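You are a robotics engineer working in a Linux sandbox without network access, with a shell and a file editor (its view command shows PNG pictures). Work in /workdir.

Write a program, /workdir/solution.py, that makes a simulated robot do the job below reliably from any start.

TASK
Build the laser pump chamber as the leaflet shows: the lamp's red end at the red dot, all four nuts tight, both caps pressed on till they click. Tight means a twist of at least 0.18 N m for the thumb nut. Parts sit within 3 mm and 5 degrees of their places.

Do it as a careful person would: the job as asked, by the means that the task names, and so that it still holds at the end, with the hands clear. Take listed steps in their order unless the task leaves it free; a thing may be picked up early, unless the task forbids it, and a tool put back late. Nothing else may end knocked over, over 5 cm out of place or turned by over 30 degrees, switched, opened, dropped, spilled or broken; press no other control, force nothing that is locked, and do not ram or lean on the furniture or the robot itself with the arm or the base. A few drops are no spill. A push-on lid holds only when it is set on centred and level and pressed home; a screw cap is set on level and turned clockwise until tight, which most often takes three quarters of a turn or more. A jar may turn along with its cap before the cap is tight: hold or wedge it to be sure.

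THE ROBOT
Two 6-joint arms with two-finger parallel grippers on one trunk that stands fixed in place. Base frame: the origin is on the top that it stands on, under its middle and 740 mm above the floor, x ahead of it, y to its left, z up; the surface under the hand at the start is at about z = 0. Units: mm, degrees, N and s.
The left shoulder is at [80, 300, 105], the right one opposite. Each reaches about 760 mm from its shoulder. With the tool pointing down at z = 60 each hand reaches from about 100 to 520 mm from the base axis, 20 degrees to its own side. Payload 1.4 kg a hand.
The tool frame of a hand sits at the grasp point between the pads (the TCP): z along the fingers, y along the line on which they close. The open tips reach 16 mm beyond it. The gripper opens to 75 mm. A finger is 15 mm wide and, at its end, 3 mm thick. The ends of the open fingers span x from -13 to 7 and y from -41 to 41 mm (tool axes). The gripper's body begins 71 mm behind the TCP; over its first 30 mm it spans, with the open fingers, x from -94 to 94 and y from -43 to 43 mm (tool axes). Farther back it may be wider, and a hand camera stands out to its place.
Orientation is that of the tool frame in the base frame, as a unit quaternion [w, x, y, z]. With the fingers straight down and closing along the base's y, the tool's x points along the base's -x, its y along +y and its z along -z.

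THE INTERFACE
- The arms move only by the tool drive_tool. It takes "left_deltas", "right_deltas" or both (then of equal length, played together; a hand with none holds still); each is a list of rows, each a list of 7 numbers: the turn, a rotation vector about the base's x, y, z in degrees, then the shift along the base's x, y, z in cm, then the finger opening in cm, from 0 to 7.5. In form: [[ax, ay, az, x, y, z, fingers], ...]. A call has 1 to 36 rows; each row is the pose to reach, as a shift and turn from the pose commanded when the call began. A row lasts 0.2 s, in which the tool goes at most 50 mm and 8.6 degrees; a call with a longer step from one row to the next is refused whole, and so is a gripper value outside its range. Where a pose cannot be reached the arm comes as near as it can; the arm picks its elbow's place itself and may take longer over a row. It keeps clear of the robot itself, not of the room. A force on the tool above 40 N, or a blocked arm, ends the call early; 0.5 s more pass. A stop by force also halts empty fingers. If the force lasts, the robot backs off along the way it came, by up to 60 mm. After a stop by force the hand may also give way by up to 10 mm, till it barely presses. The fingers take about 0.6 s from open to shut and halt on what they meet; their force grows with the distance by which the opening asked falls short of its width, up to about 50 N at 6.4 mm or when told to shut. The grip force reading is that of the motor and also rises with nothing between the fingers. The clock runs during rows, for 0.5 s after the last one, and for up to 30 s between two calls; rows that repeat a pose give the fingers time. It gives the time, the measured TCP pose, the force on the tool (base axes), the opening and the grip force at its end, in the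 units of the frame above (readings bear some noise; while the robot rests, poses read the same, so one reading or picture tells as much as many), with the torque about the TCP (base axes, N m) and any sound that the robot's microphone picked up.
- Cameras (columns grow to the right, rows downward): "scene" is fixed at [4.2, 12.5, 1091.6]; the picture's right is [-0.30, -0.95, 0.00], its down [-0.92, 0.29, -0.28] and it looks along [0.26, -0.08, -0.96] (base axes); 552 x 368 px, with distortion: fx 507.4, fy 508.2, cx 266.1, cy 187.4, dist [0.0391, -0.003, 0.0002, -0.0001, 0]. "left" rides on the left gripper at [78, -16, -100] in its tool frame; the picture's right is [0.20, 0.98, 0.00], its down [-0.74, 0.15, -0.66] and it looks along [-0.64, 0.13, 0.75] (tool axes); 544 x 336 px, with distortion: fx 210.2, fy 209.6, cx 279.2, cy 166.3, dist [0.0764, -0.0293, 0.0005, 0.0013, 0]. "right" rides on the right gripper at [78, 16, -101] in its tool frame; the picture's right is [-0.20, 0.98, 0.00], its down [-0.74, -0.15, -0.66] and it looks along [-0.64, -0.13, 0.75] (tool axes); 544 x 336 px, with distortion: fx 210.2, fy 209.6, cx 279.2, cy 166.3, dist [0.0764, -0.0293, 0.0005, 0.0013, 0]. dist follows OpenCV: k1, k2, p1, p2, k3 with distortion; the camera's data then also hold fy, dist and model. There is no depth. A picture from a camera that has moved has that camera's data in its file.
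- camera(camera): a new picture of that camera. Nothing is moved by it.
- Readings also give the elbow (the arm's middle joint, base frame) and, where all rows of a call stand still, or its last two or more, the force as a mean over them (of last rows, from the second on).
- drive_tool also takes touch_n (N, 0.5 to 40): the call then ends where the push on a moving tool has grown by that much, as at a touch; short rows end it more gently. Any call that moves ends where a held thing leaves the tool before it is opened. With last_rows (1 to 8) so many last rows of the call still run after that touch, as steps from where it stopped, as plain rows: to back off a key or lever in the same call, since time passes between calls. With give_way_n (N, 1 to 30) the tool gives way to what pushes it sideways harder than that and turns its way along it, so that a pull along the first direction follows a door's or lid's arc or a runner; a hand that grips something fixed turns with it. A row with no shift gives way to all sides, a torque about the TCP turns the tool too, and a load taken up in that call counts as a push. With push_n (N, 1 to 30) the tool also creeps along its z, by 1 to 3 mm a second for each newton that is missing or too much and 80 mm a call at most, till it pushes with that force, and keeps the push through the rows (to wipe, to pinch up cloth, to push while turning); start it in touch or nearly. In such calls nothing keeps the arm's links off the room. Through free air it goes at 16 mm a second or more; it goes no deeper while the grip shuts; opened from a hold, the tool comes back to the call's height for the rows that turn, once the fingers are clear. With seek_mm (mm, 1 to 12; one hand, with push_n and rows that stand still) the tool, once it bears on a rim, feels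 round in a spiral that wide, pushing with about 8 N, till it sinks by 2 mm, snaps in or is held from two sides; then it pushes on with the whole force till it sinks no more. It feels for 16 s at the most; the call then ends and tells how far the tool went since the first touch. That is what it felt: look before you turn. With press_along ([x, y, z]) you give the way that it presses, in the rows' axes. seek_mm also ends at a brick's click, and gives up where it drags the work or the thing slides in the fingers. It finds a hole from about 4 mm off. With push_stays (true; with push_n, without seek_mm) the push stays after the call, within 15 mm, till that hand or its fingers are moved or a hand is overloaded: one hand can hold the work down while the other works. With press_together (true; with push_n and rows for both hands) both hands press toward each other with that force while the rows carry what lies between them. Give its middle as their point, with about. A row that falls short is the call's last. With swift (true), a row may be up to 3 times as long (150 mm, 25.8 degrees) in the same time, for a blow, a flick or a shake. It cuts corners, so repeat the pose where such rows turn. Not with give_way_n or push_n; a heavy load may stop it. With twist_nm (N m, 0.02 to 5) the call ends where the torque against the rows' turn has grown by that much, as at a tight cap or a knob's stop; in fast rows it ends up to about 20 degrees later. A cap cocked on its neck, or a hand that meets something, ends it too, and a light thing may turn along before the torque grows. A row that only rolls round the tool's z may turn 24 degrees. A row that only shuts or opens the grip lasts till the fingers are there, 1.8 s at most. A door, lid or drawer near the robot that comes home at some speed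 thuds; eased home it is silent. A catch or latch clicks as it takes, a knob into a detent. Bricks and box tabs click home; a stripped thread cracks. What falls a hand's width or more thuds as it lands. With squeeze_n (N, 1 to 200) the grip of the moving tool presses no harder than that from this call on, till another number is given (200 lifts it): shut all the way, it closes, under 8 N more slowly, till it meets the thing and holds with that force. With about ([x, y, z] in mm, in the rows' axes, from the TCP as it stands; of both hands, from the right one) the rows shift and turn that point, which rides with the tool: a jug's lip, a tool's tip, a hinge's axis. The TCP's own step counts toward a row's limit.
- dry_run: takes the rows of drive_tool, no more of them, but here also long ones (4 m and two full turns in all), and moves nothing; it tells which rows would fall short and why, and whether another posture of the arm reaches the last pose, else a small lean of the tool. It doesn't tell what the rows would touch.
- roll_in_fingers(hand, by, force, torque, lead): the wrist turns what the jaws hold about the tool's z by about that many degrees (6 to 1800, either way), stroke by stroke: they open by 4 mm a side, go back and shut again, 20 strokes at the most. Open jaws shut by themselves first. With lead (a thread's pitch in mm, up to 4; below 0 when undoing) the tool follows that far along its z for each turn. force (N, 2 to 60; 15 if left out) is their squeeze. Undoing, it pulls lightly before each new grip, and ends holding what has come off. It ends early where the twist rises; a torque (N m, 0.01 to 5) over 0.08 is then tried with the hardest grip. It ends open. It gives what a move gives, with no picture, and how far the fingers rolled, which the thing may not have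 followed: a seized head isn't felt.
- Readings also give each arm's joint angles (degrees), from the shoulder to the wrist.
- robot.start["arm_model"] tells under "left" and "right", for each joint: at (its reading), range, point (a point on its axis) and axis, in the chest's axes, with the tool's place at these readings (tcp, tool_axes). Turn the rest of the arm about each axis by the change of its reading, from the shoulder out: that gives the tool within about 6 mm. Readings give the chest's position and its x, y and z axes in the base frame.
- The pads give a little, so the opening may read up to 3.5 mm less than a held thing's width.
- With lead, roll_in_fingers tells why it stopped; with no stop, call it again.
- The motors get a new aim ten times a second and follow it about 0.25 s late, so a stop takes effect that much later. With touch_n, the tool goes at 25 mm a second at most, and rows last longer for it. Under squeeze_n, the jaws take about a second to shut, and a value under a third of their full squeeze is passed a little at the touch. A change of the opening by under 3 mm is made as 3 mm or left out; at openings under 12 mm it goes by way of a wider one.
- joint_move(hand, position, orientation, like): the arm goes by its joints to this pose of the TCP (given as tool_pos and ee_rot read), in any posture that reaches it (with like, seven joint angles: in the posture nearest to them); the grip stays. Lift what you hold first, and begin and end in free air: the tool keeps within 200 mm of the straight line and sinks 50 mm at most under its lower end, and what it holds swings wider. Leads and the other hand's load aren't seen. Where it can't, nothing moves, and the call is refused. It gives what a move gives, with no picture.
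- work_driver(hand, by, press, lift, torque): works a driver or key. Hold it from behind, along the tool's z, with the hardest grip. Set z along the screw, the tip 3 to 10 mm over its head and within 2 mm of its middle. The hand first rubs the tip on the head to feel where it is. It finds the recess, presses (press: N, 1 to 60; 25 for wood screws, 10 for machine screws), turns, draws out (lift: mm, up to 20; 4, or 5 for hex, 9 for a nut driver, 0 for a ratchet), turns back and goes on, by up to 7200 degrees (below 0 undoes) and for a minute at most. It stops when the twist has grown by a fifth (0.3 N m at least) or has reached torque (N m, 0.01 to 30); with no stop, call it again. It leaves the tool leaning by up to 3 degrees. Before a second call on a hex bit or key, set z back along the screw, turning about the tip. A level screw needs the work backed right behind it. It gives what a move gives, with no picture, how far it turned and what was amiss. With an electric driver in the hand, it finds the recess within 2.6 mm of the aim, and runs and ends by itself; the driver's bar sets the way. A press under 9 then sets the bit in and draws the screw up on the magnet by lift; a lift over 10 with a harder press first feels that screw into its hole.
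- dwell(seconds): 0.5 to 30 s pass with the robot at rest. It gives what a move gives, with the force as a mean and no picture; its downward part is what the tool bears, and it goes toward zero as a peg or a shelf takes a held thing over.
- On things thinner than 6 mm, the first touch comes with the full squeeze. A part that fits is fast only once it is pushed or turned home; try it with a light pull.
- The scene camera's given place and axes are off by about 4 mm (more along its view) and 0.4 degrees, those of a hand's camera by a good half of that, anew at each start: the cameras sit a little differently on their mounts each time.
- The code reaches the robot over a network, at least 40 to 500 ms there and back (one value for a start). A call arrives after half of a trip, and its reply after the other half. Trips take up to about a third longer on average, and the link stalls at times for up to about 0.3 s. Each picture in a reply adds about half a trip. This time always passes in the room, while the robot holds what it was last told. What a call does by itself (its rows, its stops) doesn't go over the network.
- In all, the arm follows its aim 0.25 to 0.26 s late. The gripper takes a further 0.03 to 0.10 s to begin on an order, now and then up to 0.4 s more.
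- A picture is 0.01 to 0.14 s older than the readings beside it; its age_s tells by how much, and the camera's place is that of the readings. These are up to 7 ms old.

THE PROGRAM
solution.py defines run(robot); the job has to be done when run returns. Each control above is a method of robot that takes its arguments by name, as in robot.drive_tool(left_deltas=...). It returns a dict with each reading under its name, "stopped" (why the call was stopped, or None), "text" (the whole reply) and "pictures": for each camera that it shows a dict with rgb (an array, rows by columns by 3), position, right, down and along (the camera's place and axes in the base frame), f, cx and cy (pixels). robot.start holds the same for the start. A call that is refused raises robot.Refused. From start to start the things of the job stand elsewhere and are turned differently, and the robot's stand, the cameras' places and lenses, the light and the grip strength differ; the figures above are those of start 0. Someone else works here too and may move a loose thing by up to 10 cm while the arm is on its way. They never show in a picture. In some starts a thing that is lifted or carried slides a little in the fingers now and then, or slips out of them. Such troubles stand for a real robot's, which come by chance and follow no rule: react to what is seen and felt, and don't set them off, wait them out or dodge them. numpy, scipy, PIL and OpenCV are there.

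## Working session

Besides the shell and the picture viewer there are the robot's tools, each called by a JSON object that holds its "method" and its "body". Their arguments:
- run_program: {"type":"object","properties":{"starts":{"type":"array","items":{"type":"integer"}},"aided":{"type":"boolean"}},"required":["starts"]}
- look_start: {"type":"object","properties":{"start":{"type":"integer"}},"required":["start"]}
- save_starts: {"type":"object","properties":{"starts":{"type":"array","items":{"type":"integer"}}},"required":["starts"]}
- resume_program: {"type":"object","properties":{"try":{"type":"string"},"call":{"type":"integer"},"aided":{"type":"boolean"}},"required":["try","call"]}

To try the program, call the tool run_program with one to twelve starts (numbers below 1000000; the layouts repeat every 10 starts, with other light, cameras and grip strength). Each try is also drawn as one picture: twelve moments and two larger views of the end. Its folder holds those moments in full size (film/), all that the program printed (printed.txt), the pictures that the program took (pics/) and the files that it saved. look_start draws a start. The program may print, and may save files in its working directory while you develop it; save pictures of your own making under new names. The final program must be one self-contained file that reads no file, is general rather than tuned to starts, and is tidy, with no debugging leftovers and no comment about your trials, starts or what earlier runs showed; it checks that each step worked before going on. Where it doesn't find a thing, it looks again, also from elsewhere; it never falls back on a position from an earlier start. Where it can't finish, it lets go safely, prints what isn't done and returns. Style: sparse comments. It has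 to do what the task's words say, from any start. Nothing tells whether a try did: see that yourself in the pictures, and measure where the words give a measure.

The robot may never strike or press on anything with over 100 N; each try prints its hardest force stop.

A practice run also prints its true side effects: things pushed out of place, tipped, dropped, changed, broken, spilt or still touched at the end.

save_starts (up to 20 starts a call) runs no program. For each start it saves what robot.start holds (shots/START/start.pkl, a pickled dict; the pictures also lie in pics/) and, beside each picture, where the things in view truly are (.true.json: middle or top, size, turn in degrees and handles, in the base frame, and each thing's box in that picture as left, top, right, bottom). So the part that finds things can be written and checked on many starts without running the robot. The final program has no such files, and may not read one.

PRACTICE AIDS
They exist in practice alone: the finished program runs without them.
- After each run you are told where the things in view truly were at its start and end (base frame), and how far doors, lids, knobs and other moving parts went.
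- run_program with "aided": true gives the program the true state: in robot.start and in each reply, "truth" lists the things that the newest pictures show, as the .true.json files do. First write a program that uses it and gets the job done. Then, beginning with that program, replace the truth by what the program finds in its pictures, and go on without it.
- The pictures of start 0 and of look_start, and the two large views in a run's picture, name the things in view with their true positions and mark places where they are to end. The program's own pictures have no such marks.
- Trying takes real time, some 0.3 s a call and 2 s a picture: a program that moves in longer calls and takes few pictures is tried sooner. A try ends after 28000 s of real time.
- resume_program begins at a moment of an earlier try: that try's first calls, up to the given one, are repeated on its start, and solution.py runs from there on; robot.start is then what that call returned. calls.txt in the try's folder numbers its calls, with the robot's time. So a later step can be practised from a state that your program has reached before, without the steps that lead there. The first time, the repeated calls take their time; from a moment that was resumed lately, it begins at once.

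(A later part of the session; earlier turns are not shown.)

```bash
cd /workdir; cat dev/p1_geom.py dev/p2*.py
```

```text
"""Assembles the laser pump chamber with two arms, guided by their hand cameras.

Every part has an edge model that is fitted to the pictures. The base plate serves as the
reference from which the errors of the arms' own pose readings are learnt.
"""
import collections
import contextlib
import copy
import functools
import itertools
import math

import cv2
import numpy as np
from scipy.optimize import least_squares
from scipy.spatial import ConvexHull
from scipy.spatial.distance import cdist
from scipy.spatial.transform import Rotation

UP = np.array([0.0, 0.0, 1.0])
DOWN = np.diag([-1.0, 1.0, -1.0, 1.0])
RANDOM = np.random.default_rng(0)


# ---------------------------------------------------------------- frames

def frame(rot=np.eye(3), pos=(0, 0, 0)):
    m = np.eye(4)
    m[:3, :3], m[:3, 3] = rot, pos
    return m


def turn(degrees):
    return cv2.Rodrigues(np.radians(np.asarray(degrees, float)))[0]


def angles(rot):
    return Rotation.from_matrix(rot).as_rotvec(degrees=True)


def twist(x):
    return frame(turn(x[3:6]), x[:3])


def at(x, y, z=0.0, yaw=0.0):
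    return twist([x, y, z, 0, 0, yaw])


def nudge(m, x):
    """Shifts a frame by x[:3] and turns it about its own origin by x[3:], in the outer axes."""
    return frame(turn(x[3:6]) @ m[:3, :3], m[:3, 3] + x[:3])


def offset(a, b):
    """The nudge that takes frame a to frame b."""
    return np.concatenate([b[..., :3, 3] - a[..., :3, 3],
                           angles(b[..., :3, :3] @ a[..., :3, :3].swapaxes(-1, -2))], -1)


def raised(m, dz):
    return at(0, 0, dz) @ m


def tilt(m):
    return math.degrees(math.acos(np.clip(m[2, 2], -1, 1)))


def inv(m):
    return frame(m[:3, :3].T, -m[:3, :3].T @ m[:3, 3])


def apply(m, points):
    return np.asarray(points, float) @ m[:3, :3].T + m[:3, 3]


def unit(v):
    v = np.asarray(v, float)
    return v / np.maximum(np.linalg.norm(v, axis=-1, keepdims=True), 1e-9)


def norm(v):
    return float(np.linalg.norm(v))


def yaw_of(m):
    return math.degrees(math.atan2(-m[0, 1], m[1, 1]))


def corners(lo, hi):
    return np.array(list(itertools.product(*zip(lo, hi))), float)


def tool_pose(x, y, z, yaw=0.0, pitch=0.0):
    """Fingers down; yaw 0 closes along y, and pitch swings the tips away from the camera."""
    return at(x, y, z, yaw) @ twist([0, 0, 0, 0, -pitch, 0]) @ DOWN


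def fingertips(yaw, lean):
    """The tool pose that has the lowest edge of the fingertips at the origin."""
    return tool_pose(0, 0, 5.5 * abs(math.sin(math.radians(lean))), yaw, lean) @ at(0, 0, -16)


def over(tool, height):
    """Backs a tool pose off upwards, square to the line on which the fingers close."""
    return at(*height * unit(UP - tool[:3, 1] * tool[2, 1])) @ tool


# ---------------------------------------------------------------- shapes

class Shape:
    """Sampled edges for fitting, and convex solids for occlusion and clearance."""

    def __init__(self, step=3.0):
        self.step = step
        self.samples = np.zeros((0, 12))  # point, tangent, normals of the two faces
        self.tubes, self.solids = [], []
        self.corners = np.zeros((0, 3))

    def line(self, a, b, n1, n2, trim=1.0):
        a, b = np.array(a, float), np.array(b, float)
        length = norm(b - a)
        if length > 2 * trim + 0.2:
            n = max(1, round(length / self.step))
            ts = (trim + (length - 2 * trim) * (np.arange(n) + 0.5) / n) / length
            self.samples = np.vstack([self.samples] + [np.r_[a + (b - a) * t, unit(b - a), n1, n2] for t in ts])
        return self

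    def ring(self, centre, radius, n, axis=UP, rim=False):
        spokes = self.spokes(axis, n)
        rows = [np.r_[centre + radius * e, np.cross(axis, e), axis, e if rim else axis] for e in spokes]
        self.samples = np.vstack([self.samples] + rows)
        return self

    @staticmethod
    def spokes(axis, n):
        u = unit(np.cross(axis, [0.3, 0.5, 0.81]))
        t = np.arange(n) * 2 * math.pi / n
        return np.outer(np.cos(t), u) + np.outer(np.sin(t), np.cross(axis, u))

    def solid(self, points):
        points = np.array(points, float)
        self.solids.append((np.unique(ConvexHull(points).equations.round(4), axis=0), points))
        self.corners = np.vstack([self.corners, points])
        return self

    def block(self, lo, hi):
        return self.solid(corners(lo, hi))

    def cylinder(self, a, b, radius, ends=(True, True), n=20, opaque=True):
        a, b = np.array(a, float), np.array(b, float)
        axis = unit(b - a)
        for end, sign, shown in zip((a, b), (-1, 1), ends):
            if shown:
                self.ring(end, radius, n, sign * axis, rim=True)
        self.tubes.append((a + axis, b - axis, radius, max(2, round(norm(b - a) / self.step))))
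        if opaque:
            self.solid([end + radius * e for end in (a, b) for e in self.spokes(axis, 12)])
        return self

    def prism(self, profile, half, smooth=()):
        """Edges of an (x, z) profile, given anticlockwise, drawn out along y."""
        points = np.array([(x, 0, z) for x, z in profile], float)
        along = unit(np.roll(points, -1, 0) - points)
        normals = np.c_[along[:, 2], np.zeros(len(points)), -along[:, 0]]
        y = np.array([0, 1.0, 0])
        for i, p in enumerate(points):
            j = (i + 1) % len(points)
            if i not in smooth:
                self.line(p - half * y, p + half * y, normals[i - 1], normals[i])
            for s in (-1, 1):
                self.line(p + s * half * y, points[j] + s * half * y, normals[i], s * y,
                          0 if i in smooth or j in smooth else 1)
        return self

    def box(self, x, y, z0, z1):
        return self.prism([(-x, z0), (x, z0), (x, z1), (-x, z1)], y).block((-x, -y, z0), (x, y, z1))

    def edges(self, eye):
        """Points and tangents of the edges that can be seen from eye."""
        s = self.samples
        to_eye = unit(eye - s[:, :3])
        s = s[np.maximum((to_eye * s[:, 6:9]).sum(1), (to_eye * s[:, 9:]).sum(1)) > 0.08]
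        points, tangents = [s[:, :3]], [s[:, 3:6]]
        for a, b, radius, n in self.tubes:
            axis = unit(b - a)
            out = eye - a - axis * ((eye - a) @ axis)
            k = radius / max(norm(out), 1e-6)
            for side in (-1, 1) if k < 0.9 else ():
                rim = radius * (unit(out) * k + side * np.cross(axis, unit(out)) * math.sqrt(1 - k * k))
                points.append(a + rim + np.outer((np.arange(n) + 0.5) / n, b - a))
                tangents.append(np.tile(axis, (n, 1)))
        points, tangents = np.vstack(points), np.vstack(tangents)
        seen = ~self.hides(eye, points, -0.35)
        return points[seen], tangents[seen]

    def hides(self, eye, points, grow):
        hidden = np.zeros(len(points), bool)
        for planes, _ in self.solids:
            rate = (points - eye) @ planes[:, :3].T
            t = (grow - planes[:, :3] @ eye - planes[:, 3]) / np.where(np.abs(rate) < 1e-9, 1e-9, rate)
            enter, leave = np.where(rate < 0, t, 0).max(1), np.where(rate >= 0, t, 1).min(1)
            hidden |= np.maximum(enter, 0) < np.minimum(leave, 1)
        return hidden


# Base frame: the middle of the plate's top. Parts stand on their origin; tubes lie through theirs.
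PLATE, STUD_TOP, THREAD_FOOT, PORT_TOP = 20.2, 59.2, 46.6, 14.0
STUDS = [(36, -54), (-36, 54), (36, 54), (-36, -54)]
SPOTS = {'blue': (30, 107, 0), 'orange': (30, -107, 0), 'red': (-13, -107, 0)}


def base_shape():
    s = Shape(4).block((-54.5, -124.5, -PLATE), (54.5, 124.5, -1.25))
    for e in (-1, 1):
        s.line((54.5 * e, -124.5, -1.25), (54.5 * e, 124.5, -1.25), (e, 0, 0), UP)
        s.line((-54.5, 124.5 * e, -1.25), (54.5, 124.5 * e, -1.25), (0, e, 0), UP)
        s.ring((30, 107 * e, 0), 13.85, 28).ring((44, 85 * e, 0), 1.65, 8)
        s.cylinder((30, 107 * e, 0), (30, 107 * e, 13.8), 3.9, (False, True), 12)
    for x, y in STUDS:
        s.cylinder((x, y, 0), (x, y, STUD_TOP - 1), 2.95, (False, False))
        s.ring((x, y, STUD_TOP), 1.9, 10, rim=True)
    return s.ring(SPOTS['red'], 7.87, 24)


def bar_shape(height, notched_top):
    level, sign = (height, -1) if notched_top else (0, 1)
    notches = [(c - 6.5 * math.cos(t), level + sign * 6.5 * math.sin(t))
               for c in (-13, 13) for t in np.linspace(0, math.pi, 7)]
    if notched_top:
        profile, first = [(-46, 0), (46, 0), (46, height)] + notches[::-1] + [(-46, height)], 4
    else:
        profile, first = [(-46, 0)] + notches + [(46, 0), (46, height), (-46, height)], 2
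    s = Shape(2.5).prism(profile, 9, [first + i + j for i in (0, 7) for j in range(5)])
    s.block((-46, -9, 0 if notched_top else 6.5), (46, 9, height - 6.5 if notched_top else height))
    for a, b in ((-46, -19.5), (-6.5, 6.5), (19.5, 46)):
        s.block((a, -9, 0), (b, 9, height))
    for x in (-36, 36):
        s.ring((x, 0, height), 3.5, 14).ring((x, 0, 0), 3.5, 14, -UP)
    return s


def cover_shape():
    s = Shape(3).box(48, 66, 0, 7.8).box(6.6, 21.6, 7.8, 25.3)
    for x, y in STUDS:
        s.ring((x, y, 7.8), 3.7, 14)
    for e in (-1, 1):
        label = [(22 * e, -30.1, 7.8), (34.1 * e, -30.1, 7.8), (34.1 * e, 30.1, 7.8), (22 * e, 30.1, 7.8)]
        for i in range(4):
            s.line(label[i - 1], label[i], UP, UP)
    return s


def flat_shape():
    trough = [(20.7 * t, 8.7 + 5.4 * t * t) for t in np.linspace(1, -1, 7)]
    s = Shape(3).prism([(-27, 0), (27, 0), (27, 10), (20.7, 10)] + trough + [(-20.7, 10), (-27, 10)], 44, range(5, 10))
    for e in (-1, 1):
        s.block((20.7 * e, -44, 0), (27 * e, 44, 10))
        s.solid([(x * e, y, z) for x, z in ((0, 0), (0, 8.2), (20.7, 13), (20.7, 0)) for y in (-44, 44)])
    return s


def arch_shape():
    inner = [(-21.4, 0), (-21.4, 14), (-18.4, 21.2), (-11.3, 24.2)]
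    outer = [(27, 0), (27, 26.7), (23.6, 30.4)]
    profile = inner + [(-x, z) for x, z in inner[::-1]] + outer + [(-x, z) for x, z in outer[::-1]]
    s = Shape(3).prism(profile, 43.7, range(1, 7))
    s.solid([(x * e, y, z) for e in (-1, 1) for x, z in [(27, 24.2)] + outer[1:] for y in (-44, 44)])
    return s.block((21.4, -44, 0), (27, 44, 24.2)).block((-21.4, -44, 0), (-27, 44, 24.2))


def tube_shape(half, core):
    s = Shape(2.5)
    for e in (-1, 1):
        s.cylinder((0, 64.7 * e, 0), (0, half * e, 0), 8.45)
        s.cylinder((0, 42.6 * e, 0), (0, 64.7 * e, 0), 5.95, (True, False))
    return s.cylinder((0, -42.6, 0), (0, 42.6, 0), core, (False, False))


def nut_shape():
    s = Shape(2).cylinder((0, 0, 4.7), (0, 0, 13.5), 12.85, n=28).cylinder((0, 0, 0), (0, 0, 4.7), 6.5, (False, False))
    s.solid([z * UP + radius * e for z, radius in ((13, 13.2), (15, 12.3)) for e in s.spokes(UP, 12)])
    s.ring((0, 0, 0), 6.5, 20, -UP).ring((0, 0, 0), 3.1, 16, -UP)
    return s.ring((0, 0, 15), 12, 28).ring((0, 0, 15), 3.1, 16)


def cap_shape():
    return Shape(2).cylinder((0, 0, 0.2), (0, 0, 21.3), 8.85, n=24).ring((0, 0, 0.2), 5.3, 18, -UP)


def finger_edges(gap):
    """The outline of both fingers as a hand camera sees it while they are wide open."""
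    s = Shape(2.5)
    outline = [(6.27, 23.26, -48.98), (6.45, 7.49, -11.45), (6.13, 2.88, 15.8), (6.38, 0.1, 15.78), None,
               (1.72, 0.26, 16.42), (-4.62, 0.1, 15.94), (-17.46, 0.14, 1.88), (-47.9, 2.2, -31.5)]
    for e in (-1, 1):
        for a, b in zip(outline, outline[1:]):
            if a and b:
                s.line(*((np.array([a, b]) + [0, gap / 2, 0]) * [1, e, 1]), (1, 0, 0), (1, 0, 0), 0.8)
    return s


def hand_solids(gap):
    """Convex pieces of the gripper, in the tool frame."""
    levels = [(16.2, -4.8, 3), (-10, -28.5, 7.5), (-52, -66, 25.5), (-71, -66, 25.5)]
    pieces = [[(x, e * (gap / 2 + y), z) for z, back, thick in pair for x in (back, 6.8) for y in (0, thick)]
              for e in (-1, 1) for pair in zip(levels, levels[1:])]
    pieces.append(corners((-80, -56, -68), (14, 56, -130)))
    return np.array(pieces, float)


def cloud(pieces, spacing):
    """Points all over the faces of six-sided pieces, each given by its corners."""
    points = []
    for piece in np.reshape(pieces, (-1, 2, 2, 2, 3)):
        counts = [2 + int(np.linalg.norm(np.diff(piece, axis=i), axis=-1).max() / spacing) for i in range(3)]
        u, v, w = (g.reshape(-1, 1) for g in np.meshgrid(*(np.linspace(0, 1, n) for n in counts)))
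        weights = np.hstack([a * b * c for a in (1 - u, u) for b in (1 - v, v) for c in (1 - w, w)])
        points.append(weights[(weights == 0).any(1)] @ piece.reshape(8, 3))
    return np.vstack(points)


@functools.lru_cache(None)
def hand_points(gap):
    front = [corners((-94, -56, -67), (14, 56, -70)), corners((14, -42, -72), (104, 42, -75))]
    behind = [corners((-94, -56, -85), (14, 56, -130)), corners((14, -42, -90), (104, 42, -130)),
              corners((-84, -40, -150), (-4, 40, -200))]
    return np.vstack([cloud(hand_solids(gap)[:-1], 6), cloud(front, 7), cloud(behind, 25)])


# ---------------------------------------------------------------- parts

class Kind:
    """What is known of a sort of part.

    patches: boxes inside it, each of one colour. grips: where the fingertips go, the hand's yaw and the width.
    catches: heights over its seat at which it may catch. axis: the one that it is round about.
    span: how far from its middle it can be held. depth: how far it has yet to go once it is set on its seat.
    """

    def __init__(self, name, shape, patches, grips, catches, axis=None, two_way=True, squeeze=45, span=0, depth=0):
        self.name, self.shape, self.grips, self.catches = name, shape, grips, catches
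        self.axis, self.squeeze, self.entry, self.span, self.depth = axis, squeeze, catches[0], span, depth
        self.patches = [(colour, corners(lo, hi)) for colour, lo, hi in patches]
        self.spins = [at(0, 0, 0, a) for a in range(0, 360, 15 if axis == 2 else 180 if two_way else 360)]
        self.points = cloud([corners(shape.corners.min(0), shape.corners.max(0))], 8)
        self.middle, self.size = self.points.mean(0), np.ptp(self.points, axis=0)
        rolls = [frame(turn([a, 0, 0])) for a in ((0, 90, 180) if self.size[1] < 30 else (0,))]
        self.lies = [at(0, 0, 20)] * (axis == 1) + [raised(m, -apply(m, self.points)[:, 2].min()) for m in rolls]

    def is_toppled(self, pose):
        return self.axis != 1 and tilt(pose) > 50

    def patches_at(self, pose):
        if self.axis is not None or not self.is_toppled(pose):
            return self.patches
        up, half = pose[2, :3].round(), self.size / 2 - 1
        return [(self.patches[0][0], self.middle + 0.8 * up * half + corners(-half, half) * (1 - 0.8 * np.abs(up)))]

    def lie_of(self, pose):
        """The same pose on a level table: the one of its ways to lie that is nearest."""
        return max((lie @ spin for lie in self.lies[self.axis == 1:] for spin in self.spins),
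                   key=lambda m: m[2, :3] @ pose[2, :3])

    def handles(self, lie):
        """Frames for the fingertips on a part that lies on the table, best first, and the width along their y."""
        x, y, z = apply(lie, self.middle)
        if not self.is_toppled(lie):
            ways = {(point[2] + lie[2, 3], yaw, width) for point, yaw, width in self.grips}
        else:
            ways = {(z + 1, 0, round(self.size[1]))} if tilt(lie) > 135 else {(z + 1, 180, round(self.size[2]))}
        spins = self.spins if abs(lie[2, 2]) > 0.5 else self.spins[:1]
        slides = sorted(set(np.linspace(-self.span, self.span, 7)), key=abs)
        for height, yaw, width in ways:
            yield np.array([at(x, y, height + rise, yaw) @ spin @ at(slide, 0)
                            for rise in (0, 3, 6)[:2 + int(z > 10)] for slide in slides for spin in spins]), width

    def align(self, pose, like):
        """Of all the frames that describe this pose, the one nearest to another."""
        poses = [pose @ spin for spin in self.spins]
        if self.axis is not None:
            i, j = (self.axis + 1) % 3, (self.axis + 2) % 3
            for k, m in enumerate(poses):
                r = m[:3, :3].T @ like[:3, :3]
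                spin = math.degrees(math.atan2(r[j, i] - r[i, j], r[i, i] + r[j, j]))
                poses[k] = m @ frame(turn(spin * np.eye(3)[self.axis]))
        return min(poses, key=lambda m: norm(offset(m, like)[3:]))


SADDLE = Kind('saddle', bar_shape(24, True), [('white', (-45, -8, 20), (45, 8, 24))],
              [((x, 0, 7), 0, 18) for x in (0, -20, 20)], (STUD_TOP, THREAD_FOOT), span=38)
CLAMP = Kind('clamp', bar_shape(18, False), [('black', (-45, -8, 3), (45, 8, 17))],
             [((39, 0, 4), 0, 18), ((37, 0, 4), 0, 18)], (STUD_TOP - 24, THREAD_FOOT - 24), span=38)
FLAT = Kind('flat reflector', flat_shape(), [('gold', (-26, -43, 2), (26, 43, 10))],
            [((0, y, 3.5), 90, 54) for y in (0, 8, 16, -8, -16)], (24,), span=34)
ARCH = Kind('arched reflector', arch_shape(), [('gold', (-26, -43, 20), (26, 43, 28))],
            [((0, y, 14), 90, 54) for y in (0, 8, -8)], (21, 14), span=34)
ROD = Kind('laser rod', tube_shape(76, 3.3),
           [('pink', (-3, -41, 0), (3, 41, 0))] + [('gold', (-7, 66 * e, -2), (7, 75 * e, 2)) for e in (-1, 1)],
           [((0, y, -5), 90, 10) for y in (0, 10, -10)], (8,), axis=1, squeeze=20, span=54)
LAMP = Kind('lamp', tube_shape(86, 5),
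            [('red', (-7, -85, -2), (7, -66, 2))] + [('grey', (-5, 44 * e, -1), (5, 64 * e, 1)) for e in (-1, 1)],
            [((0, y, -5), 90, 10) for y in (0, 10, -10)], (8,), axis=1, two_way=False, squeeze=20, span=54)
COVER = Kind('cover', cover_shape(), [('green', (-47, -65, 2), (47, 65, 8))],
             [((0, 0, 11), 0, 44), ((0, 0, 11), 90, 14)], (STUD_TOP - 42, THREAD_FOOT - 42))
NUT = Kind('thumb nut', nut_shape(), [('gold', (-10, -10, 6), (10, 10, 14))], [((0, 0, 3), 0, 26)], (STUD_TOP - 50,),
           axis=2, depth=5)
CAPS = {colour: Kind(colour + ' cap', cap_shape(), [(colour, (-7, -7, 2), (7, 7, 21))], [((0, 0, 6), 0, 18)],
                     (PORT_TOP,), axis=2, depth=4) for colour in ('blue', 'orange')}
BASE = base_shape()
REST = Shape().block((-23, -65, -20), (23, 65, -14)).block((-23, 48, -20), (23, 65, 0)).block((-23, -65, -20), (23, -48, 0))


# ---------------------------------------------------------------- pictures

CELL = 3
GRID = np.mgrid[110:600:CELL, -500:460:CELL, 0:1].transpose(3, 1, 2, 0)[0].astype(float)


class View:
    """One picture of a hand camera, whose frame is pose."""

    def __init__(self, picture):
        self.image = picture['rgb'].astype(np.float32)
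        self.focal = np.array([picture['f'], picture.get('fy', picture['f'])])
        self.centre = np.array([picture['cx'], picture['cy']])
        self.dist = np.array(picture.get('dist', np.zeros(5)), float)
        self.free = np.zeros(self.image.shape[:2], bool)
        self.free[3:-3, 3:-3] = True
        self.pose, self.colours = np.eye(4), None

    def classify(self, grey):
        """Sorts the pixels by colour, given how a grey as bright as the table looks."""
        f = np.log(cv2.GaussianBlur(self.image, (0, 0), 0.8) + 4) - grey
        light, a, b = f.mean(2), f[..., 0] - f[..., 1], f[..., 2] - f[..., 1]
        plain = np.hypot(a, b) < 0.13
        self.colours = {
            'white': plain & (light > 0.55), 'grey': plain & (a > -0.07) & (light > -0.2),
            'black': (light < -0.42) & (a > -0.1) & (a < 0.15) & (b > -0.15),
            'gold': (a > -0.05) & (a < 0.2 - 0.25 * b) & (b < -0.42), 'orange': (a > 0.2 - 0.25 * b) & (b < -0.45),
            'red': (a > 0.55) & (b > -0.4), 'pink': (a > 0.12) & (b > 0.08),
            'blue': (a < -0.3) & (b > 0.42), 'green': (a < -0.32) & (b < -0.14)}

    def blobs(self, colour, z):
        _, _, stats, middles = cv2.connectedComponentsWithStats((self.colours[colour] & self.free).astype(np.uint8))
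        middles = middles[1:][stats[1:, 4] > 50]
        return self.on_level(middles, z) if len(middles) else []

    def from_above(self, layer, z):
        """A layer of the picture laid onto the table's grid at height z; 0.4 where nothing is seen."""
        points = apply(inv(self.pose), GRID + z * UP).astype(np.float32)
        pixels = self.project(points).astype(np.float32)
        pixels[(points[..., 2] < 30) | ((points * points).sum(2) > 430 ** 2)] = -9
        return cv2.remap(np.where(self.free, layer, 0.4).astype(np.float32), pixels, None, cv2.INTER_LINEAR,
                         borderValue=0.4)

    def search(self, kind, lie, count):
        """The likeliest places for a part that lies on the table like the frame lie."""
        if (self.colours[kind.patches[0][0]] & self.free).sum() < 40:
            return []
        boxes = [apply(lie, box) for _, box in kind.patches_at(lie)]
        maps = [np.minimum(*(self.from_above(self.colours[colour], z) for z in (box[:, 2].min(), box[:, 2].max())))
                for (colour, _), box in zip(kind.patches, boxes)]
        cells = np.argwhere(cv2.blur(maps[0], (2, 2)) > 0.7)
        if len(cells) < 4:
            return []
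        half = int(np.linalg.norm(np.vstack(boxes)[:, :2], axis=1).max() / CELL) + 5
        window = tuple(slice(max(lo - 2 * half, 0), hi + 2 * half) for lo, hi in zip(cells.min(0), cells.max(0)))
        grid = GRID[window]
        yaws = np.arange(0, 360 / (len(kind.spins) if abs(lie[2, 2]) > 0.9 else 1), 15 if half < 13 else 6)
        scores = np.zeros((len(yaws),) + grid.shape[:2], np.float32)
        for score, yaw in zip(scores, yaws):
            for layer, box in zip(maps, boxes):
                inner = np.zeros((2 * half + 1,) * 2, np.uint8)
                hull = cv2.convexHull((8 * (apply(at(0, 0, 0, yaw), box)[:, 1::-1] / CELL + half)).astype(np.int32))
                cv2.fillConvexPoly(inner, hull, 1, shift=3)
                band = cv2.dilate(inner, None, iterations=3) - cv2.dilate(inner, None)
                score += cv2.filter2D(layer[window], -1, inner / inner.sum() - band / band.sum()) / len(maps)
        found, best = [], scores.max(0)
        while len(found) < count and best.max() > 0.35:
            i, j = np.unravel_index(best.argmax(), best.shape)
            place, pivot = at(*grid[i, j], yaws[scores[:, i, j].argmax()]), boxes[0].mean(0)
            spins = (0, -6, 6, -12, 12) if norm(pivot[:2]) > 30 else (0,)
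            found.append([place @ at(*pivot, spin) @ at(*-pivot) @ lie for spin in spins])
            best[np.linalg.norm(grid - grid[i, j], axis=2) < 18] = 0
        return sum(found, [])

    def filling(self, kind, m):
        """The share of the part's patches that is in view, and the share of that in the right colour."""
        seen, right = [], []
        for colour, box in kind.patches_at(m):
            points = apply(inv(self.pose) @ m, cloud([box], 4))
            pixels = self.project(points)
            free = self.lookup(self.free, pixels) & (points[:, 2] > 15)
            seen.append(free.mean())
            right.append((self.lookup(self.colours[colour], pixels) & free).mean())
        return min(seen[0], np.mean(seen)), min(right[0] / (seen[0] + 1e-6), sum(right) / (sum(seen) + 1e-6))

    def strays(self, colour, points):
        """How many millimetres each point of the world is from where the picture has that colour."""
        gaps = cv2.distanceTransform((~(self.free & self.colours[colour])).astype(np.uint8), cv2.DIST_L2, 3)
        points = apply(inv(self.pose), points)
        pixels = self.project(points)
        gap = self.lookup(gaps, pixels) * points[..., 2] / self.focal[0]
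        return np.where(self.lookup(self.free, pixels) & (points[..., 2] > 15), gap, np.nan)

    def distance(self, m):
        return norm(m[:3, 3] - self.pose[:3, 3])

    def hide(self, shape, m):
        self.free &= ~self.silhouette([points for _, points in shape.solids], m, 2)

    def project(self, points):
        z = np.maximum(points[..., 2], 1e-3)
        x, y = points[..., 0] / z, points[..., 1] / z
        r = np.minimum(x * x + y * y, 2.6)
        k1, k2, p1, p2, k3 = self.dist
        g = 1 + r * (k1 + r * (k2 + r * k3))
        return np.stack([x * g + 2 * p1 * x * y + p2 * (r + 2 * x * x),
                         y * g + p1 * (r + 2 * y * y) + 2 * p2 * x * y], -1) * self.focal + self.centre

    def on_level(self, pixels, z):
        """Where the rays through these pixels meet a level plane, in the world."""
        k = np.array([[self.focal[0], 0, self.centre[0]], [0, self.focal[1], self.centre[1]], [0, 0, 1]])
        flat = cv2.undistortPoints(np.array(pixels, float).reshape(-1, 1, 2), k, self.dist).reshape(-1, 2)
        rays = np.c_[flat, np.ones(len(flat))] @ self.pose[:3, :3].T
        return self.pose[:3, 3] + rays * ((z - self.pose[2, 3]) / np.minimum(rays[:, 2:], -1e-3))

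    def lookup(self, layer, pixels):
        h, w = self.free.shape
        i = np.clip(pixels.round(), 0, [w - 1, h - 1]).astype(int)
        return layer[i[..., 1], i[..., 0]]

    def silhouette(self, pieces, m, grow=0):
        mask = np.zeros(self.free.shape, np.uint8)
        for points in pieces:
            points = apply(inv(self.pose) @ m, points)
            if points[:, 2].max() > 10:
                points[:, 2] = np.maximum(points[:, 2], 10)
                hull = cv2.convexHull((8 * self.project(points).clip(-3000, 3000)).astype(np.int32))
                cv2.fillConvexPoly(mask, hull, 1, shift=3)
        return (cv2.dilate(mask, np.ones((2 * grow + 1,) * 2, np.uint8)) if grow else mask) > 0

    def outline(self, shape, m, others):
        """A shape's visible edge points, their pixels and their normals; frames are in the camera's axes."""
        points, tangents = shape.edges(inv(m)[:3, 3])
        seen = apply(m, points)
        pixels = self.project(seen)
        step = self.project(apply(m, points + 0.2 * tangents)) - pixels
        ok = self.lookup(self.free, pixels) & (seen[:, 2] > 15)
        ok &= np.linalg.norm(step, axis=1) * seen[:, 2] > 0.05 * self.focal[0]
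        for other, pose in others:
            back = inv(pose)
            ok[ok] = ~other.hides(back[:3, 3], apply(back, seen[ok]), -0.1)
        step = unit(step[ok])
        return points[ok], pixels[ok], np.c_[-step[:, 1], step[:, 0]]

    def outlines(self, items):
        """The outline of each fitted model in a list of (shape, frame, fitted); the rest only hide them."""
        models = [(shape, inv(self.pose) @ m) for shape, m, _ in items]
        for i, (_, _, fitted) in enumerate(items):
            if fitted:
                outline = self.outline(*models[i], models[:i] + models[i + 1:])
                if len(outline[0]):
                    yield i, *outline

    def snap(self, pixels, normals, reach):
        """Distance along each normal to the likeliest image edge, and a weight for it."""
        k = np.arange(-reach - 1.5, reach + 1.6, 0.5)
        grid = pixels[:, None] + normals[:, None] * k[:, None]
        along = np.c_[normals[:, 1], -normals[:, 0]][:, None]
        line = sum(cv2.remap(self.image, (grid + a * along).astype(np.float32), None, cv2.INTER_CUBIC,
                             borderMode=cv2.BORDER_REPLICATE) for a in (-1.2, 0, 1.2)) / 3
        slope = np.linalg.norm(line[:, 3:-1] + line[:, 4:] - line[:, :-4] - line[:, 1:-3], axis=2) / 2
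        before, mid, after, k = slope[:, :-2], slope[:, 1:-1], slope[:, 2:], k[3:-3]
        score = ((mid >= before) & (mid > after)) * mid / (mid + 25) * np.exp(-0.5 * (k / (0.7 * reach)) ** 2)
        rows, i = np.arange(len(pixels)), score.argmax(1)
        a, b, c = before[rows, i], mid[rows, i], after[rows, i]
        found = score.max(1) > 0
        return found * (k[i] + 0.25 * (a - c) / np.minimum(a - 2 * b + c, -1e-6)), found * b * b / (b * b + 144)


def fit(views, items, sigma, reaches=(5, 3, 2, 2), start=None):
    """Finds the parameters x, near zero by sigma, that lay the models' edges on those of the pictures.

    items(x) lists the models. Returns x and the share of the edge points that match.
    """
    sigma = np.array(sigma, float)
    x = np.zeros(len(sigma)) if start is None else np.array(start, float)
    share = 0.0
    for reach in reaches:
        varied = [items(x + d) for d in 0.01 * np.eye(len(x))]
        rows = []
        for view in views:
            camera = inv(view.pose)
            for i, points, pixels, normals in view.outlines(items(x)):
                moved = np.array([view.project(apply(camera @ v[i][1], points)) - pixels for v in varied])
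                rows.append((100 * (moved * normals).sum(2).T, *view.snap(pixels, normals, reach)))
        if sum(len(r[0]) for r in rows) < 12:
            return x, 0.0
        jac, error, weight = (np.concatenate(a) for a in zip(*rows))
        step = np.zeros(len(x))
        for scale in np.geomspace(reach / 2, max(0.45, reach / 5), 5):
            w = weight / (1 + ((error - jac @ step) / scale) ** 2) ** 2 / 0.36
            step = np.linalg.solve(jac.T @ (jac * w[:, None]) + np.diag(sigma ** -2),
                                   jac.T @ (w * error) - x / sigma ** 2)
        x = x + step
        share = float((weight * np.exp(-0.5 * ((error - jac @ step) / 0.7) ** 2)).mean())
    return x, share


def best_fit(views, items, sigma, tries, reaches=(6, 4, 3, 2), enough=0.68):
    best = (np.zeros(len(sigma)), 0.0)
    for i in range(tries):
        start = RANDOM.normal(size=len(sigma)) * sigma * 0.6 * (i > 0)
        best = max(best, fit(views, items, sigma, reaches, start), key=lambda r: r[1])
        if best[1] > enough:
            break
    return fit(views, items, sigma, (2,), best[0])


def fit_part(views, kind, pose, sigma, others=(), tries=4, **options):
    """Fits a part near where it is thought to be. Returns its pose and how well the pictures agree."""
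    hiding = [(shape, m, False) for shape, m in others]
    x, share = best_fit(views, lambda x: [(kind.shape, nudge(pose, x), True)] + hiding, sigma, tries, **options)
    return kind.align(nudge(pose, x), pose), share
```

```bash
cd /workdir; cat dev/p3*.py dev/p4*.py
```

```text
# ---------------------------------------------------------------- kinematics

class Chain:
    """An arm's kinematics, with the errors of its readings as learnt from sightings of the base."""

    # Joint offsets, sag of joints 2 to 5 under gravity, a turn of the camera, a shift and turn of the whole arm.
    TYPICAL = np.array([0, -0.5, -0.45, 0.3, 0, 0, -0.5, -0.3, -0.45, -0.2, 0, -0.1, 0, 0, 0, 0.3, 0])
    SPREAD = np.array([0.4, 0.5, 0.3, 2.5, 2, 2, 0.15, 0.12, 0.2, 0.2, 0.15, 0.15, 0.1, 6, 6, 0.8, 1])
    PLAY = np.array([0.13, 0.08, 0.04, 0.06, 0.07, 0.05])

    def __init__(self, start, side):
        model = start['arm_model'][side]
        ranges = np.array(model['range'], float)
        self.joints = np.flatnonzero(ranges[:, 1] > ranges[:, 0])
        self.low, self.high = self.ranges = ranges[self.joints].T
        self.home = np.array(model['at'], float)[self.joints]
        chest = frame(np.array(start['chest axes']).T, start['chest position'])
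        self.points = apply(chest, model['point'])[self.joints]
        self.axes = unit(np.array(model['axis'])[self.joints] @ chest[:3, :3].T)
        self.tool = chest @ frame(Rotation.from_matrix(np.array(model['tool_axes']).T).as_matrix(), model['tcp'])
        self.screws = np.zeros((6, 4, 4))
        for screw, axis, point in zip(self.screws, self.axes, self.points):
            screw[:3, :3], screw[:3, 3] = np.cross(np.eye(3), axis), np.cross(point, axis)
        self.errors = self.TYPICAL.copy()
        self.sightings = []

    def links(self, q):
        """How each link has moved from its home, for rows of joint angles."""
        moves = [np.tile(np.eye(4), (len(q), 1, 1))]
        for screw, a in zip(self.screws, np.radians(q - self.home).T[..., None, None]):
            moves.append(moves[-1] @ (np.eye(4) + np.sin(a) * screw + (1 - np.cos(a)) * (screw @ screw)))
        return np.array(moves)

    def nominal(self, q):
        """Tool frames as the motors tell them, and their Jacobians."""
        links = self.links(q)
        axes = np.einsum('jnab,jb->jna', links[:6, :, :3, :3], self.axes)
        points = np.einsum('jnab,jb->jna', links[:6, :, :3, :3], self.points) + links[:6, :, :3, 3]
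        m = links[6] @ self.tool
        return m, np.dstack([np.radians(np.cross(axes, m[:, :3, 3] - points)), axes]).transpose(1, 2, 0)

    def wrist_room(self, heights, q):
        ball = 48 * unit(cloud([corners((-1, -1, -1), (1, 1, 1))], 0.3))
        return np.min([headroom(heights, link, point + ball) for link, point in zip(self.links(q)[3:], self.points[3:])], 0)

    def actual(self, q, errors=None):
        errors = self.errors if errors is None else errors
        q = np.vstack([self.home, q])
        sag = self.nominal(q)[1][:, 2] / 4 * np.r_[0, errors[6:10], 0]
        m, jac = self.nominal(q + errors[:6] + sag)
        m[:, :3, 3] += self.tool[:3, 3] - m[0, :3, 3]
        return at(*errors[13:]) @ m[1:] @ frame(turn(errors[10:13])), jac[1:]

    def solve(self, goals, forward=None, start=None, firmness=4.0, margin=2.5):
        """Joint angles for these tool frames, and by how much each is missed.

        With little firmness the tool leans where a joint would pass its limit.
        """
        goals, forward = np.array(goals), forward or self.actual
        q = np.zeros((len(goals), 6)) + (self.home if start is None else start)
        weight = np.r_[1, 1, 1, [firmness] * 3]
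        for _ in range(25):
            m, jac = forward(q)
            miss = offset(m, goals)
            jac = jac * weight[:, None]
            over = q - np.clip(q, self.low + margin, self.high - margin)
            normal = jac.transpose(0, 2, 1) @ jac + np.eye(6) * (0.01 + 2000 * (over != 0))[:, None]
            pull = jac.transpose(0, 2, 1) @ (miss * weight)[..., None] - 2000 * over[..., None]
            step = np.linalg.solve(normal, pull)[..., 0]
            q = q + step * 25 / np.maximum(25, np.abs(step).max(1, keepdims=True))
            if np.abs(step).max() < 0.003:
                break
        return q, np.abs(offset(forward(q)[0], goals)).max(1)

    def learn(self, q, seen, base, slack=1e-3):
        """Refits the errors to the base as seen in the tool frame; the newest sighting counts most.

        With slack, the base's own place is fitted too. Returns that place.
        """
        self.sightings.append((q, seen))
        qs, poses = (np.array(a) for a in zip(*self.sightings))
        weight = np.tile([1.5, 1.5, 1.5, 3, 3, 4], (len(qs), 1))
        weight[:-1] *= min(1, math.sqrt(8 / len(qs)))
        weight[-1] *= 1 if slack > 1 else 2.5
        spread = np.r_[self.SPREAD, slack, slack, slack]

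        def residuals(x):
            place = nudge(base, [x[-3], x[-2], 0, 0, 0, x[-1]])
            miss = offset(self.actual(qs, x[:-3])[0] @ poses, place) * weight
            return np.r_[miss.ravel(), (x - np.r_[self.TYPICAL, 0, 0, 0]) / spread]
        x = least_squares(residuals, np.r_[self.errors, 0, 0, 0], x_scale=spread, max_nfev=8).x
        self.errors = x[:-3]
        self.high = self.ranges[1] - np.eye(6)[3] * max(0, 1.4 * x[3] - 1)  # or the camera meets the forearm
        return nudge(base, [x[-3], x[-2], 0, 0, 0, x[-1]])


# ---------------------------------------------------------------- arms

class Retry(Exception):
    """A step went wrong in a way that another go may mend. lost: a part's kind and its last known pose."""

    def __init__(self, text, lost=None, fell=False):
        super().__init__(text)
        self.lost, self.fell = lost, fell


class Arm(Chain):
    """Moves one hand. Poses are where the tool truly is, as far as that has been learnt."""

    STIFFNESS = np.array([85, 85, 85, 10, 9, 9])  # N m per radian
    SWINGS = np.outer(np.repeat([1, -0.75, 0.55, -0.4, 0.25, -0.1, 0], 2), [0.55, 1.2, 1.2, 0.9, 0.7, 0.6])

    def __init__(self, robot, side):
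        super().__init__(robot.start, side)
        self.robot, self.side = robot, side
        self.sign = 1 if side == 'left' else -1
        self.q = self.home.copy()
        self.opening, self.clicked, self.touching = 75.0, False, False
        self.kind = self.held = self.grey = None
        self.take(robot.start)
        self.aim = self.read
        picture = robot.start['pictures'][side]
        axes = Rotation.from_matrix(np.array([picture['right'], picture['down'], picture['along']]).T)
        self.mount = inv(self.read) @ frame(axes.as_matrix(), picture['position'])

    def take(self, reply):
        w, x, y, z = reply[self.side + '_ee_rot']
        self.read = frame(Rotation.from_quat([x, y, z, w]).as_matrix(), reply[self.side + '_tool_pos'])
        rough = np.array(reply[self.side + '_joint angles'])[self.joints]
        motors = self.solve([self.read], self.nominal, rough, margin=-20)[0][0]
        self.q = np.clip(self.q, motors - self.PLAY, motors + self.PLAY)
        self.gap, self.torque = reply[self.side + '_finger_gap'], reply[self.side + '_moment'][2]
        self.force = np.array(reply[self.side + '_contact_force'])
        self.stopped, self.short = reply['stopped'], 'out of reach' in reply['text']
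        self.clicked |= any(sound in str(reply.get('heard')) for sound in ('snap', 'click'))
        if reply.get('heard') or self.stopped or self.short:
            note('EVENT', reply.get('heard'), str(self.stopped)[:90], self.short)
        if self.stopped or self.short:
            self.aim = self.read
        if self.kind and (self.gap < 4 or 'left the tool' in str(self.stopped)):
            kind, self.kind = self.kind, None
            raise Retry(f'the {kind.name} slipped out of the fingers', (kind, self.pose @ self.held), fell=True)

    @property
    def pose(self):
        return self.actual([self.q])[0][0]

    def call(self, control, deltas, **options):
        rows = [[*map(float, d[3:]), *map(float, d[:3] / 10), self.opening / 10] for d in deltas]
        try:
            return control(**{self.side + '_deltas': rows}, **options)
        except self.robot.Refused as refusal:
            raise Retry(f'a move was refused: {refusal}') from None

    def drive(self, path, in_touch=False, **options):
        """In free air each drive makes up for the lag of the last; in touch that would pile up force."""
        lead = self.PLAY * np.tanh(np.diff(np.vstack([self.q, path]), axis=0) / 0.05)
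        frames = [self.aim if in_touch or self.touching else self.read]
        for goal in self.nominal(path + lead)[0]:
            start, step = frames[-1], offset(frames[-1], goal)
            n = 1 + int(max(norm(step[:3]) / 45, norm(step[3:]) / 8.3))
            frames += [nudge(start, step * (i + 1) / n) for i in range(n)]
        self.touching = in_touch
        for i in range(1, len(frames), 35):
            deltas = list(offset(frames[i - 1], np.array(frames[i:i + 35])))
            reply = self.call(self.robot.drive_tool, deltas + deltas[-1:], **options)
            self.q, self.aim = path[-1] - 2 * lead[-1], frames[-1]
            self.take(reply)
            if self.stopped or self.short:
                break

    def play(self, path, speed=30, **options):
        """Drives through rows of joint angles at about speed mm a row."""
        path = np.vstack([self.q, path])
        frames = self.nominal(path)[0]
        steps = offset(frames[:-1], frames[1:])
        cost = np.max([np.linalg.norm(steps[:, :3], axis=1) / speed, np.linalg.norm(steps[:, 3:], axis=1) / 6,
                       np.abs(np.diff(path, axis=0)).max(1) / 9], 0)
        done = np.r_[0, np.cumsum(cost + 1e-6)]
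        n = math.ceil(done[-1] * 1.25)
        t = np.arange(1, n + 1) / n
        t = done[-1] * (t - 0.24 * np.sin(2 * math.pi * t) / (2 * math.pi))
        self.drive(np.array([np.interp(t, done, joint) for joint in path.T]).T, **options)

    def reaches(self, poses):
        """Whether the arm gets through these poses without meeting the robot itself."""
        stops = self.solve(poses, firmness=1)[0]
        path = np.vstack([np.linspace(self.q, stops[0], 8)[1:], stops[1:]])
        return 'meet' not in self.call(self.robot.dry_run, offset(self.read, self.nominal(path)[0]))['text']

    def near(self, poses):
        return self.solve(poses, start=self.q, firmness=2, margin=1.5)[0]

    def place_on(self, path):
        return int(np.abs(path - self.q).max(1).argmin())

    def line(self, goal, speed=20, **options):
        """Goes straight to a pose; the tool leans if it has to."""
        start = self.pose
        step = offset(start, goal)
        n = 1 + int(norm(step) / 15)
        self.play(self.near([nudge(start, step * (i + 1) / n) for i in range(n)]), speed, **options)

    def settle(self, goal, within):
        for _ in range(2):
            miss = offset(self.pose, goal)
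            if norm(miss[:2]) > within or abs(miss[2]) > 2 * within or norm(miss[3:]) > 1.2 * within:
                self.line(goal)

    def centre(self, goal):
        """Comes to rest at a nearby pose in dying swings, which leaves no joint held off by its friction."""
        self.drive(self.near([goal]) + self.SWINGS)

    def rub(self, pose, widths, heights, heading=0.0):
        """Sweeps to and fro through a pose, in ever other directions, while sinking."""
        t = np.arange(1, 36)
        sweep = np.linspace(*widths, 35) * np.sin(t * math.pi / 3.5)
        z = np.interp(t, (0, 27, 35), heights)
        shifts = np.c_[sweep * np.cos(heading + 0.2 * t), sweep * np.sin(heading + 0.2 * t), z]
        self.drive(self.near([at(*shift) @ pose for shift in shifts]), in_touch=True)

    def bear(self, pose, forces):
        """Pushes straight down at a pose, a force a row, by loading each joint's spring with its share."""
        q = self.near([pose])
        levers = -np.degrees(self.nominal(q)[1][0, 2]) / 1000
        self.drive(q + np.degrees(np.outer(forces, levers / self.STIFFNESS)), in_touch=True)

    def relax(self):
        self.line(self.pose, in_touch=True)

    def grip(self, opening, squeeze=200):
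        self.opening = float(min(opening, 75))
        self.take(self.call(self.robot.drive_tool, np.zeros((2, 6)), squeeze_n=squeeze))

    def look(self):
        view = View(self.robot.camera(camera=self.side)['pictures'][self.side])
        view.q, view.gap = self.q, self.gap
        if self.grey is not None:
            self.prepare(view)
        return view

    def prepare(self, view):
        view.pose = self.actual([view.q])[0][0] @ self.mount
        view.free &= ~view.silhouette(hand_solids(view.gap), view.pose @ inv(self.mount), 3)
        view.classify(self.grey)

    def find_mount(self, views):
        """Fits the camera's place on the hand to the fingers, which stand out in the mean of the pictures."""
        view = copy.copy(views[0])
        view.image, view.pose = np.mean([v.image for v in views], 0), np.eye(4)
        fingers = finger_edges(75)
        starts = [(0, 0, 0)] + list(itertools.product((-2.5, 2.5), repeat=3))
        x, share = max((fit([view], lambda x: [(fingers, inv(nudge(self.mount, x)), True)], [2.5] * 3 + [0.15] * 3,
                            (10, 6, 4, 3, 2, 2), [*s, 0, 0, 0]) for s in starts), key=lambda r: r[1])
        note('mount', share, x)
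        if share > 0.6:
            self.mount = nudge(self.mount, x)
```

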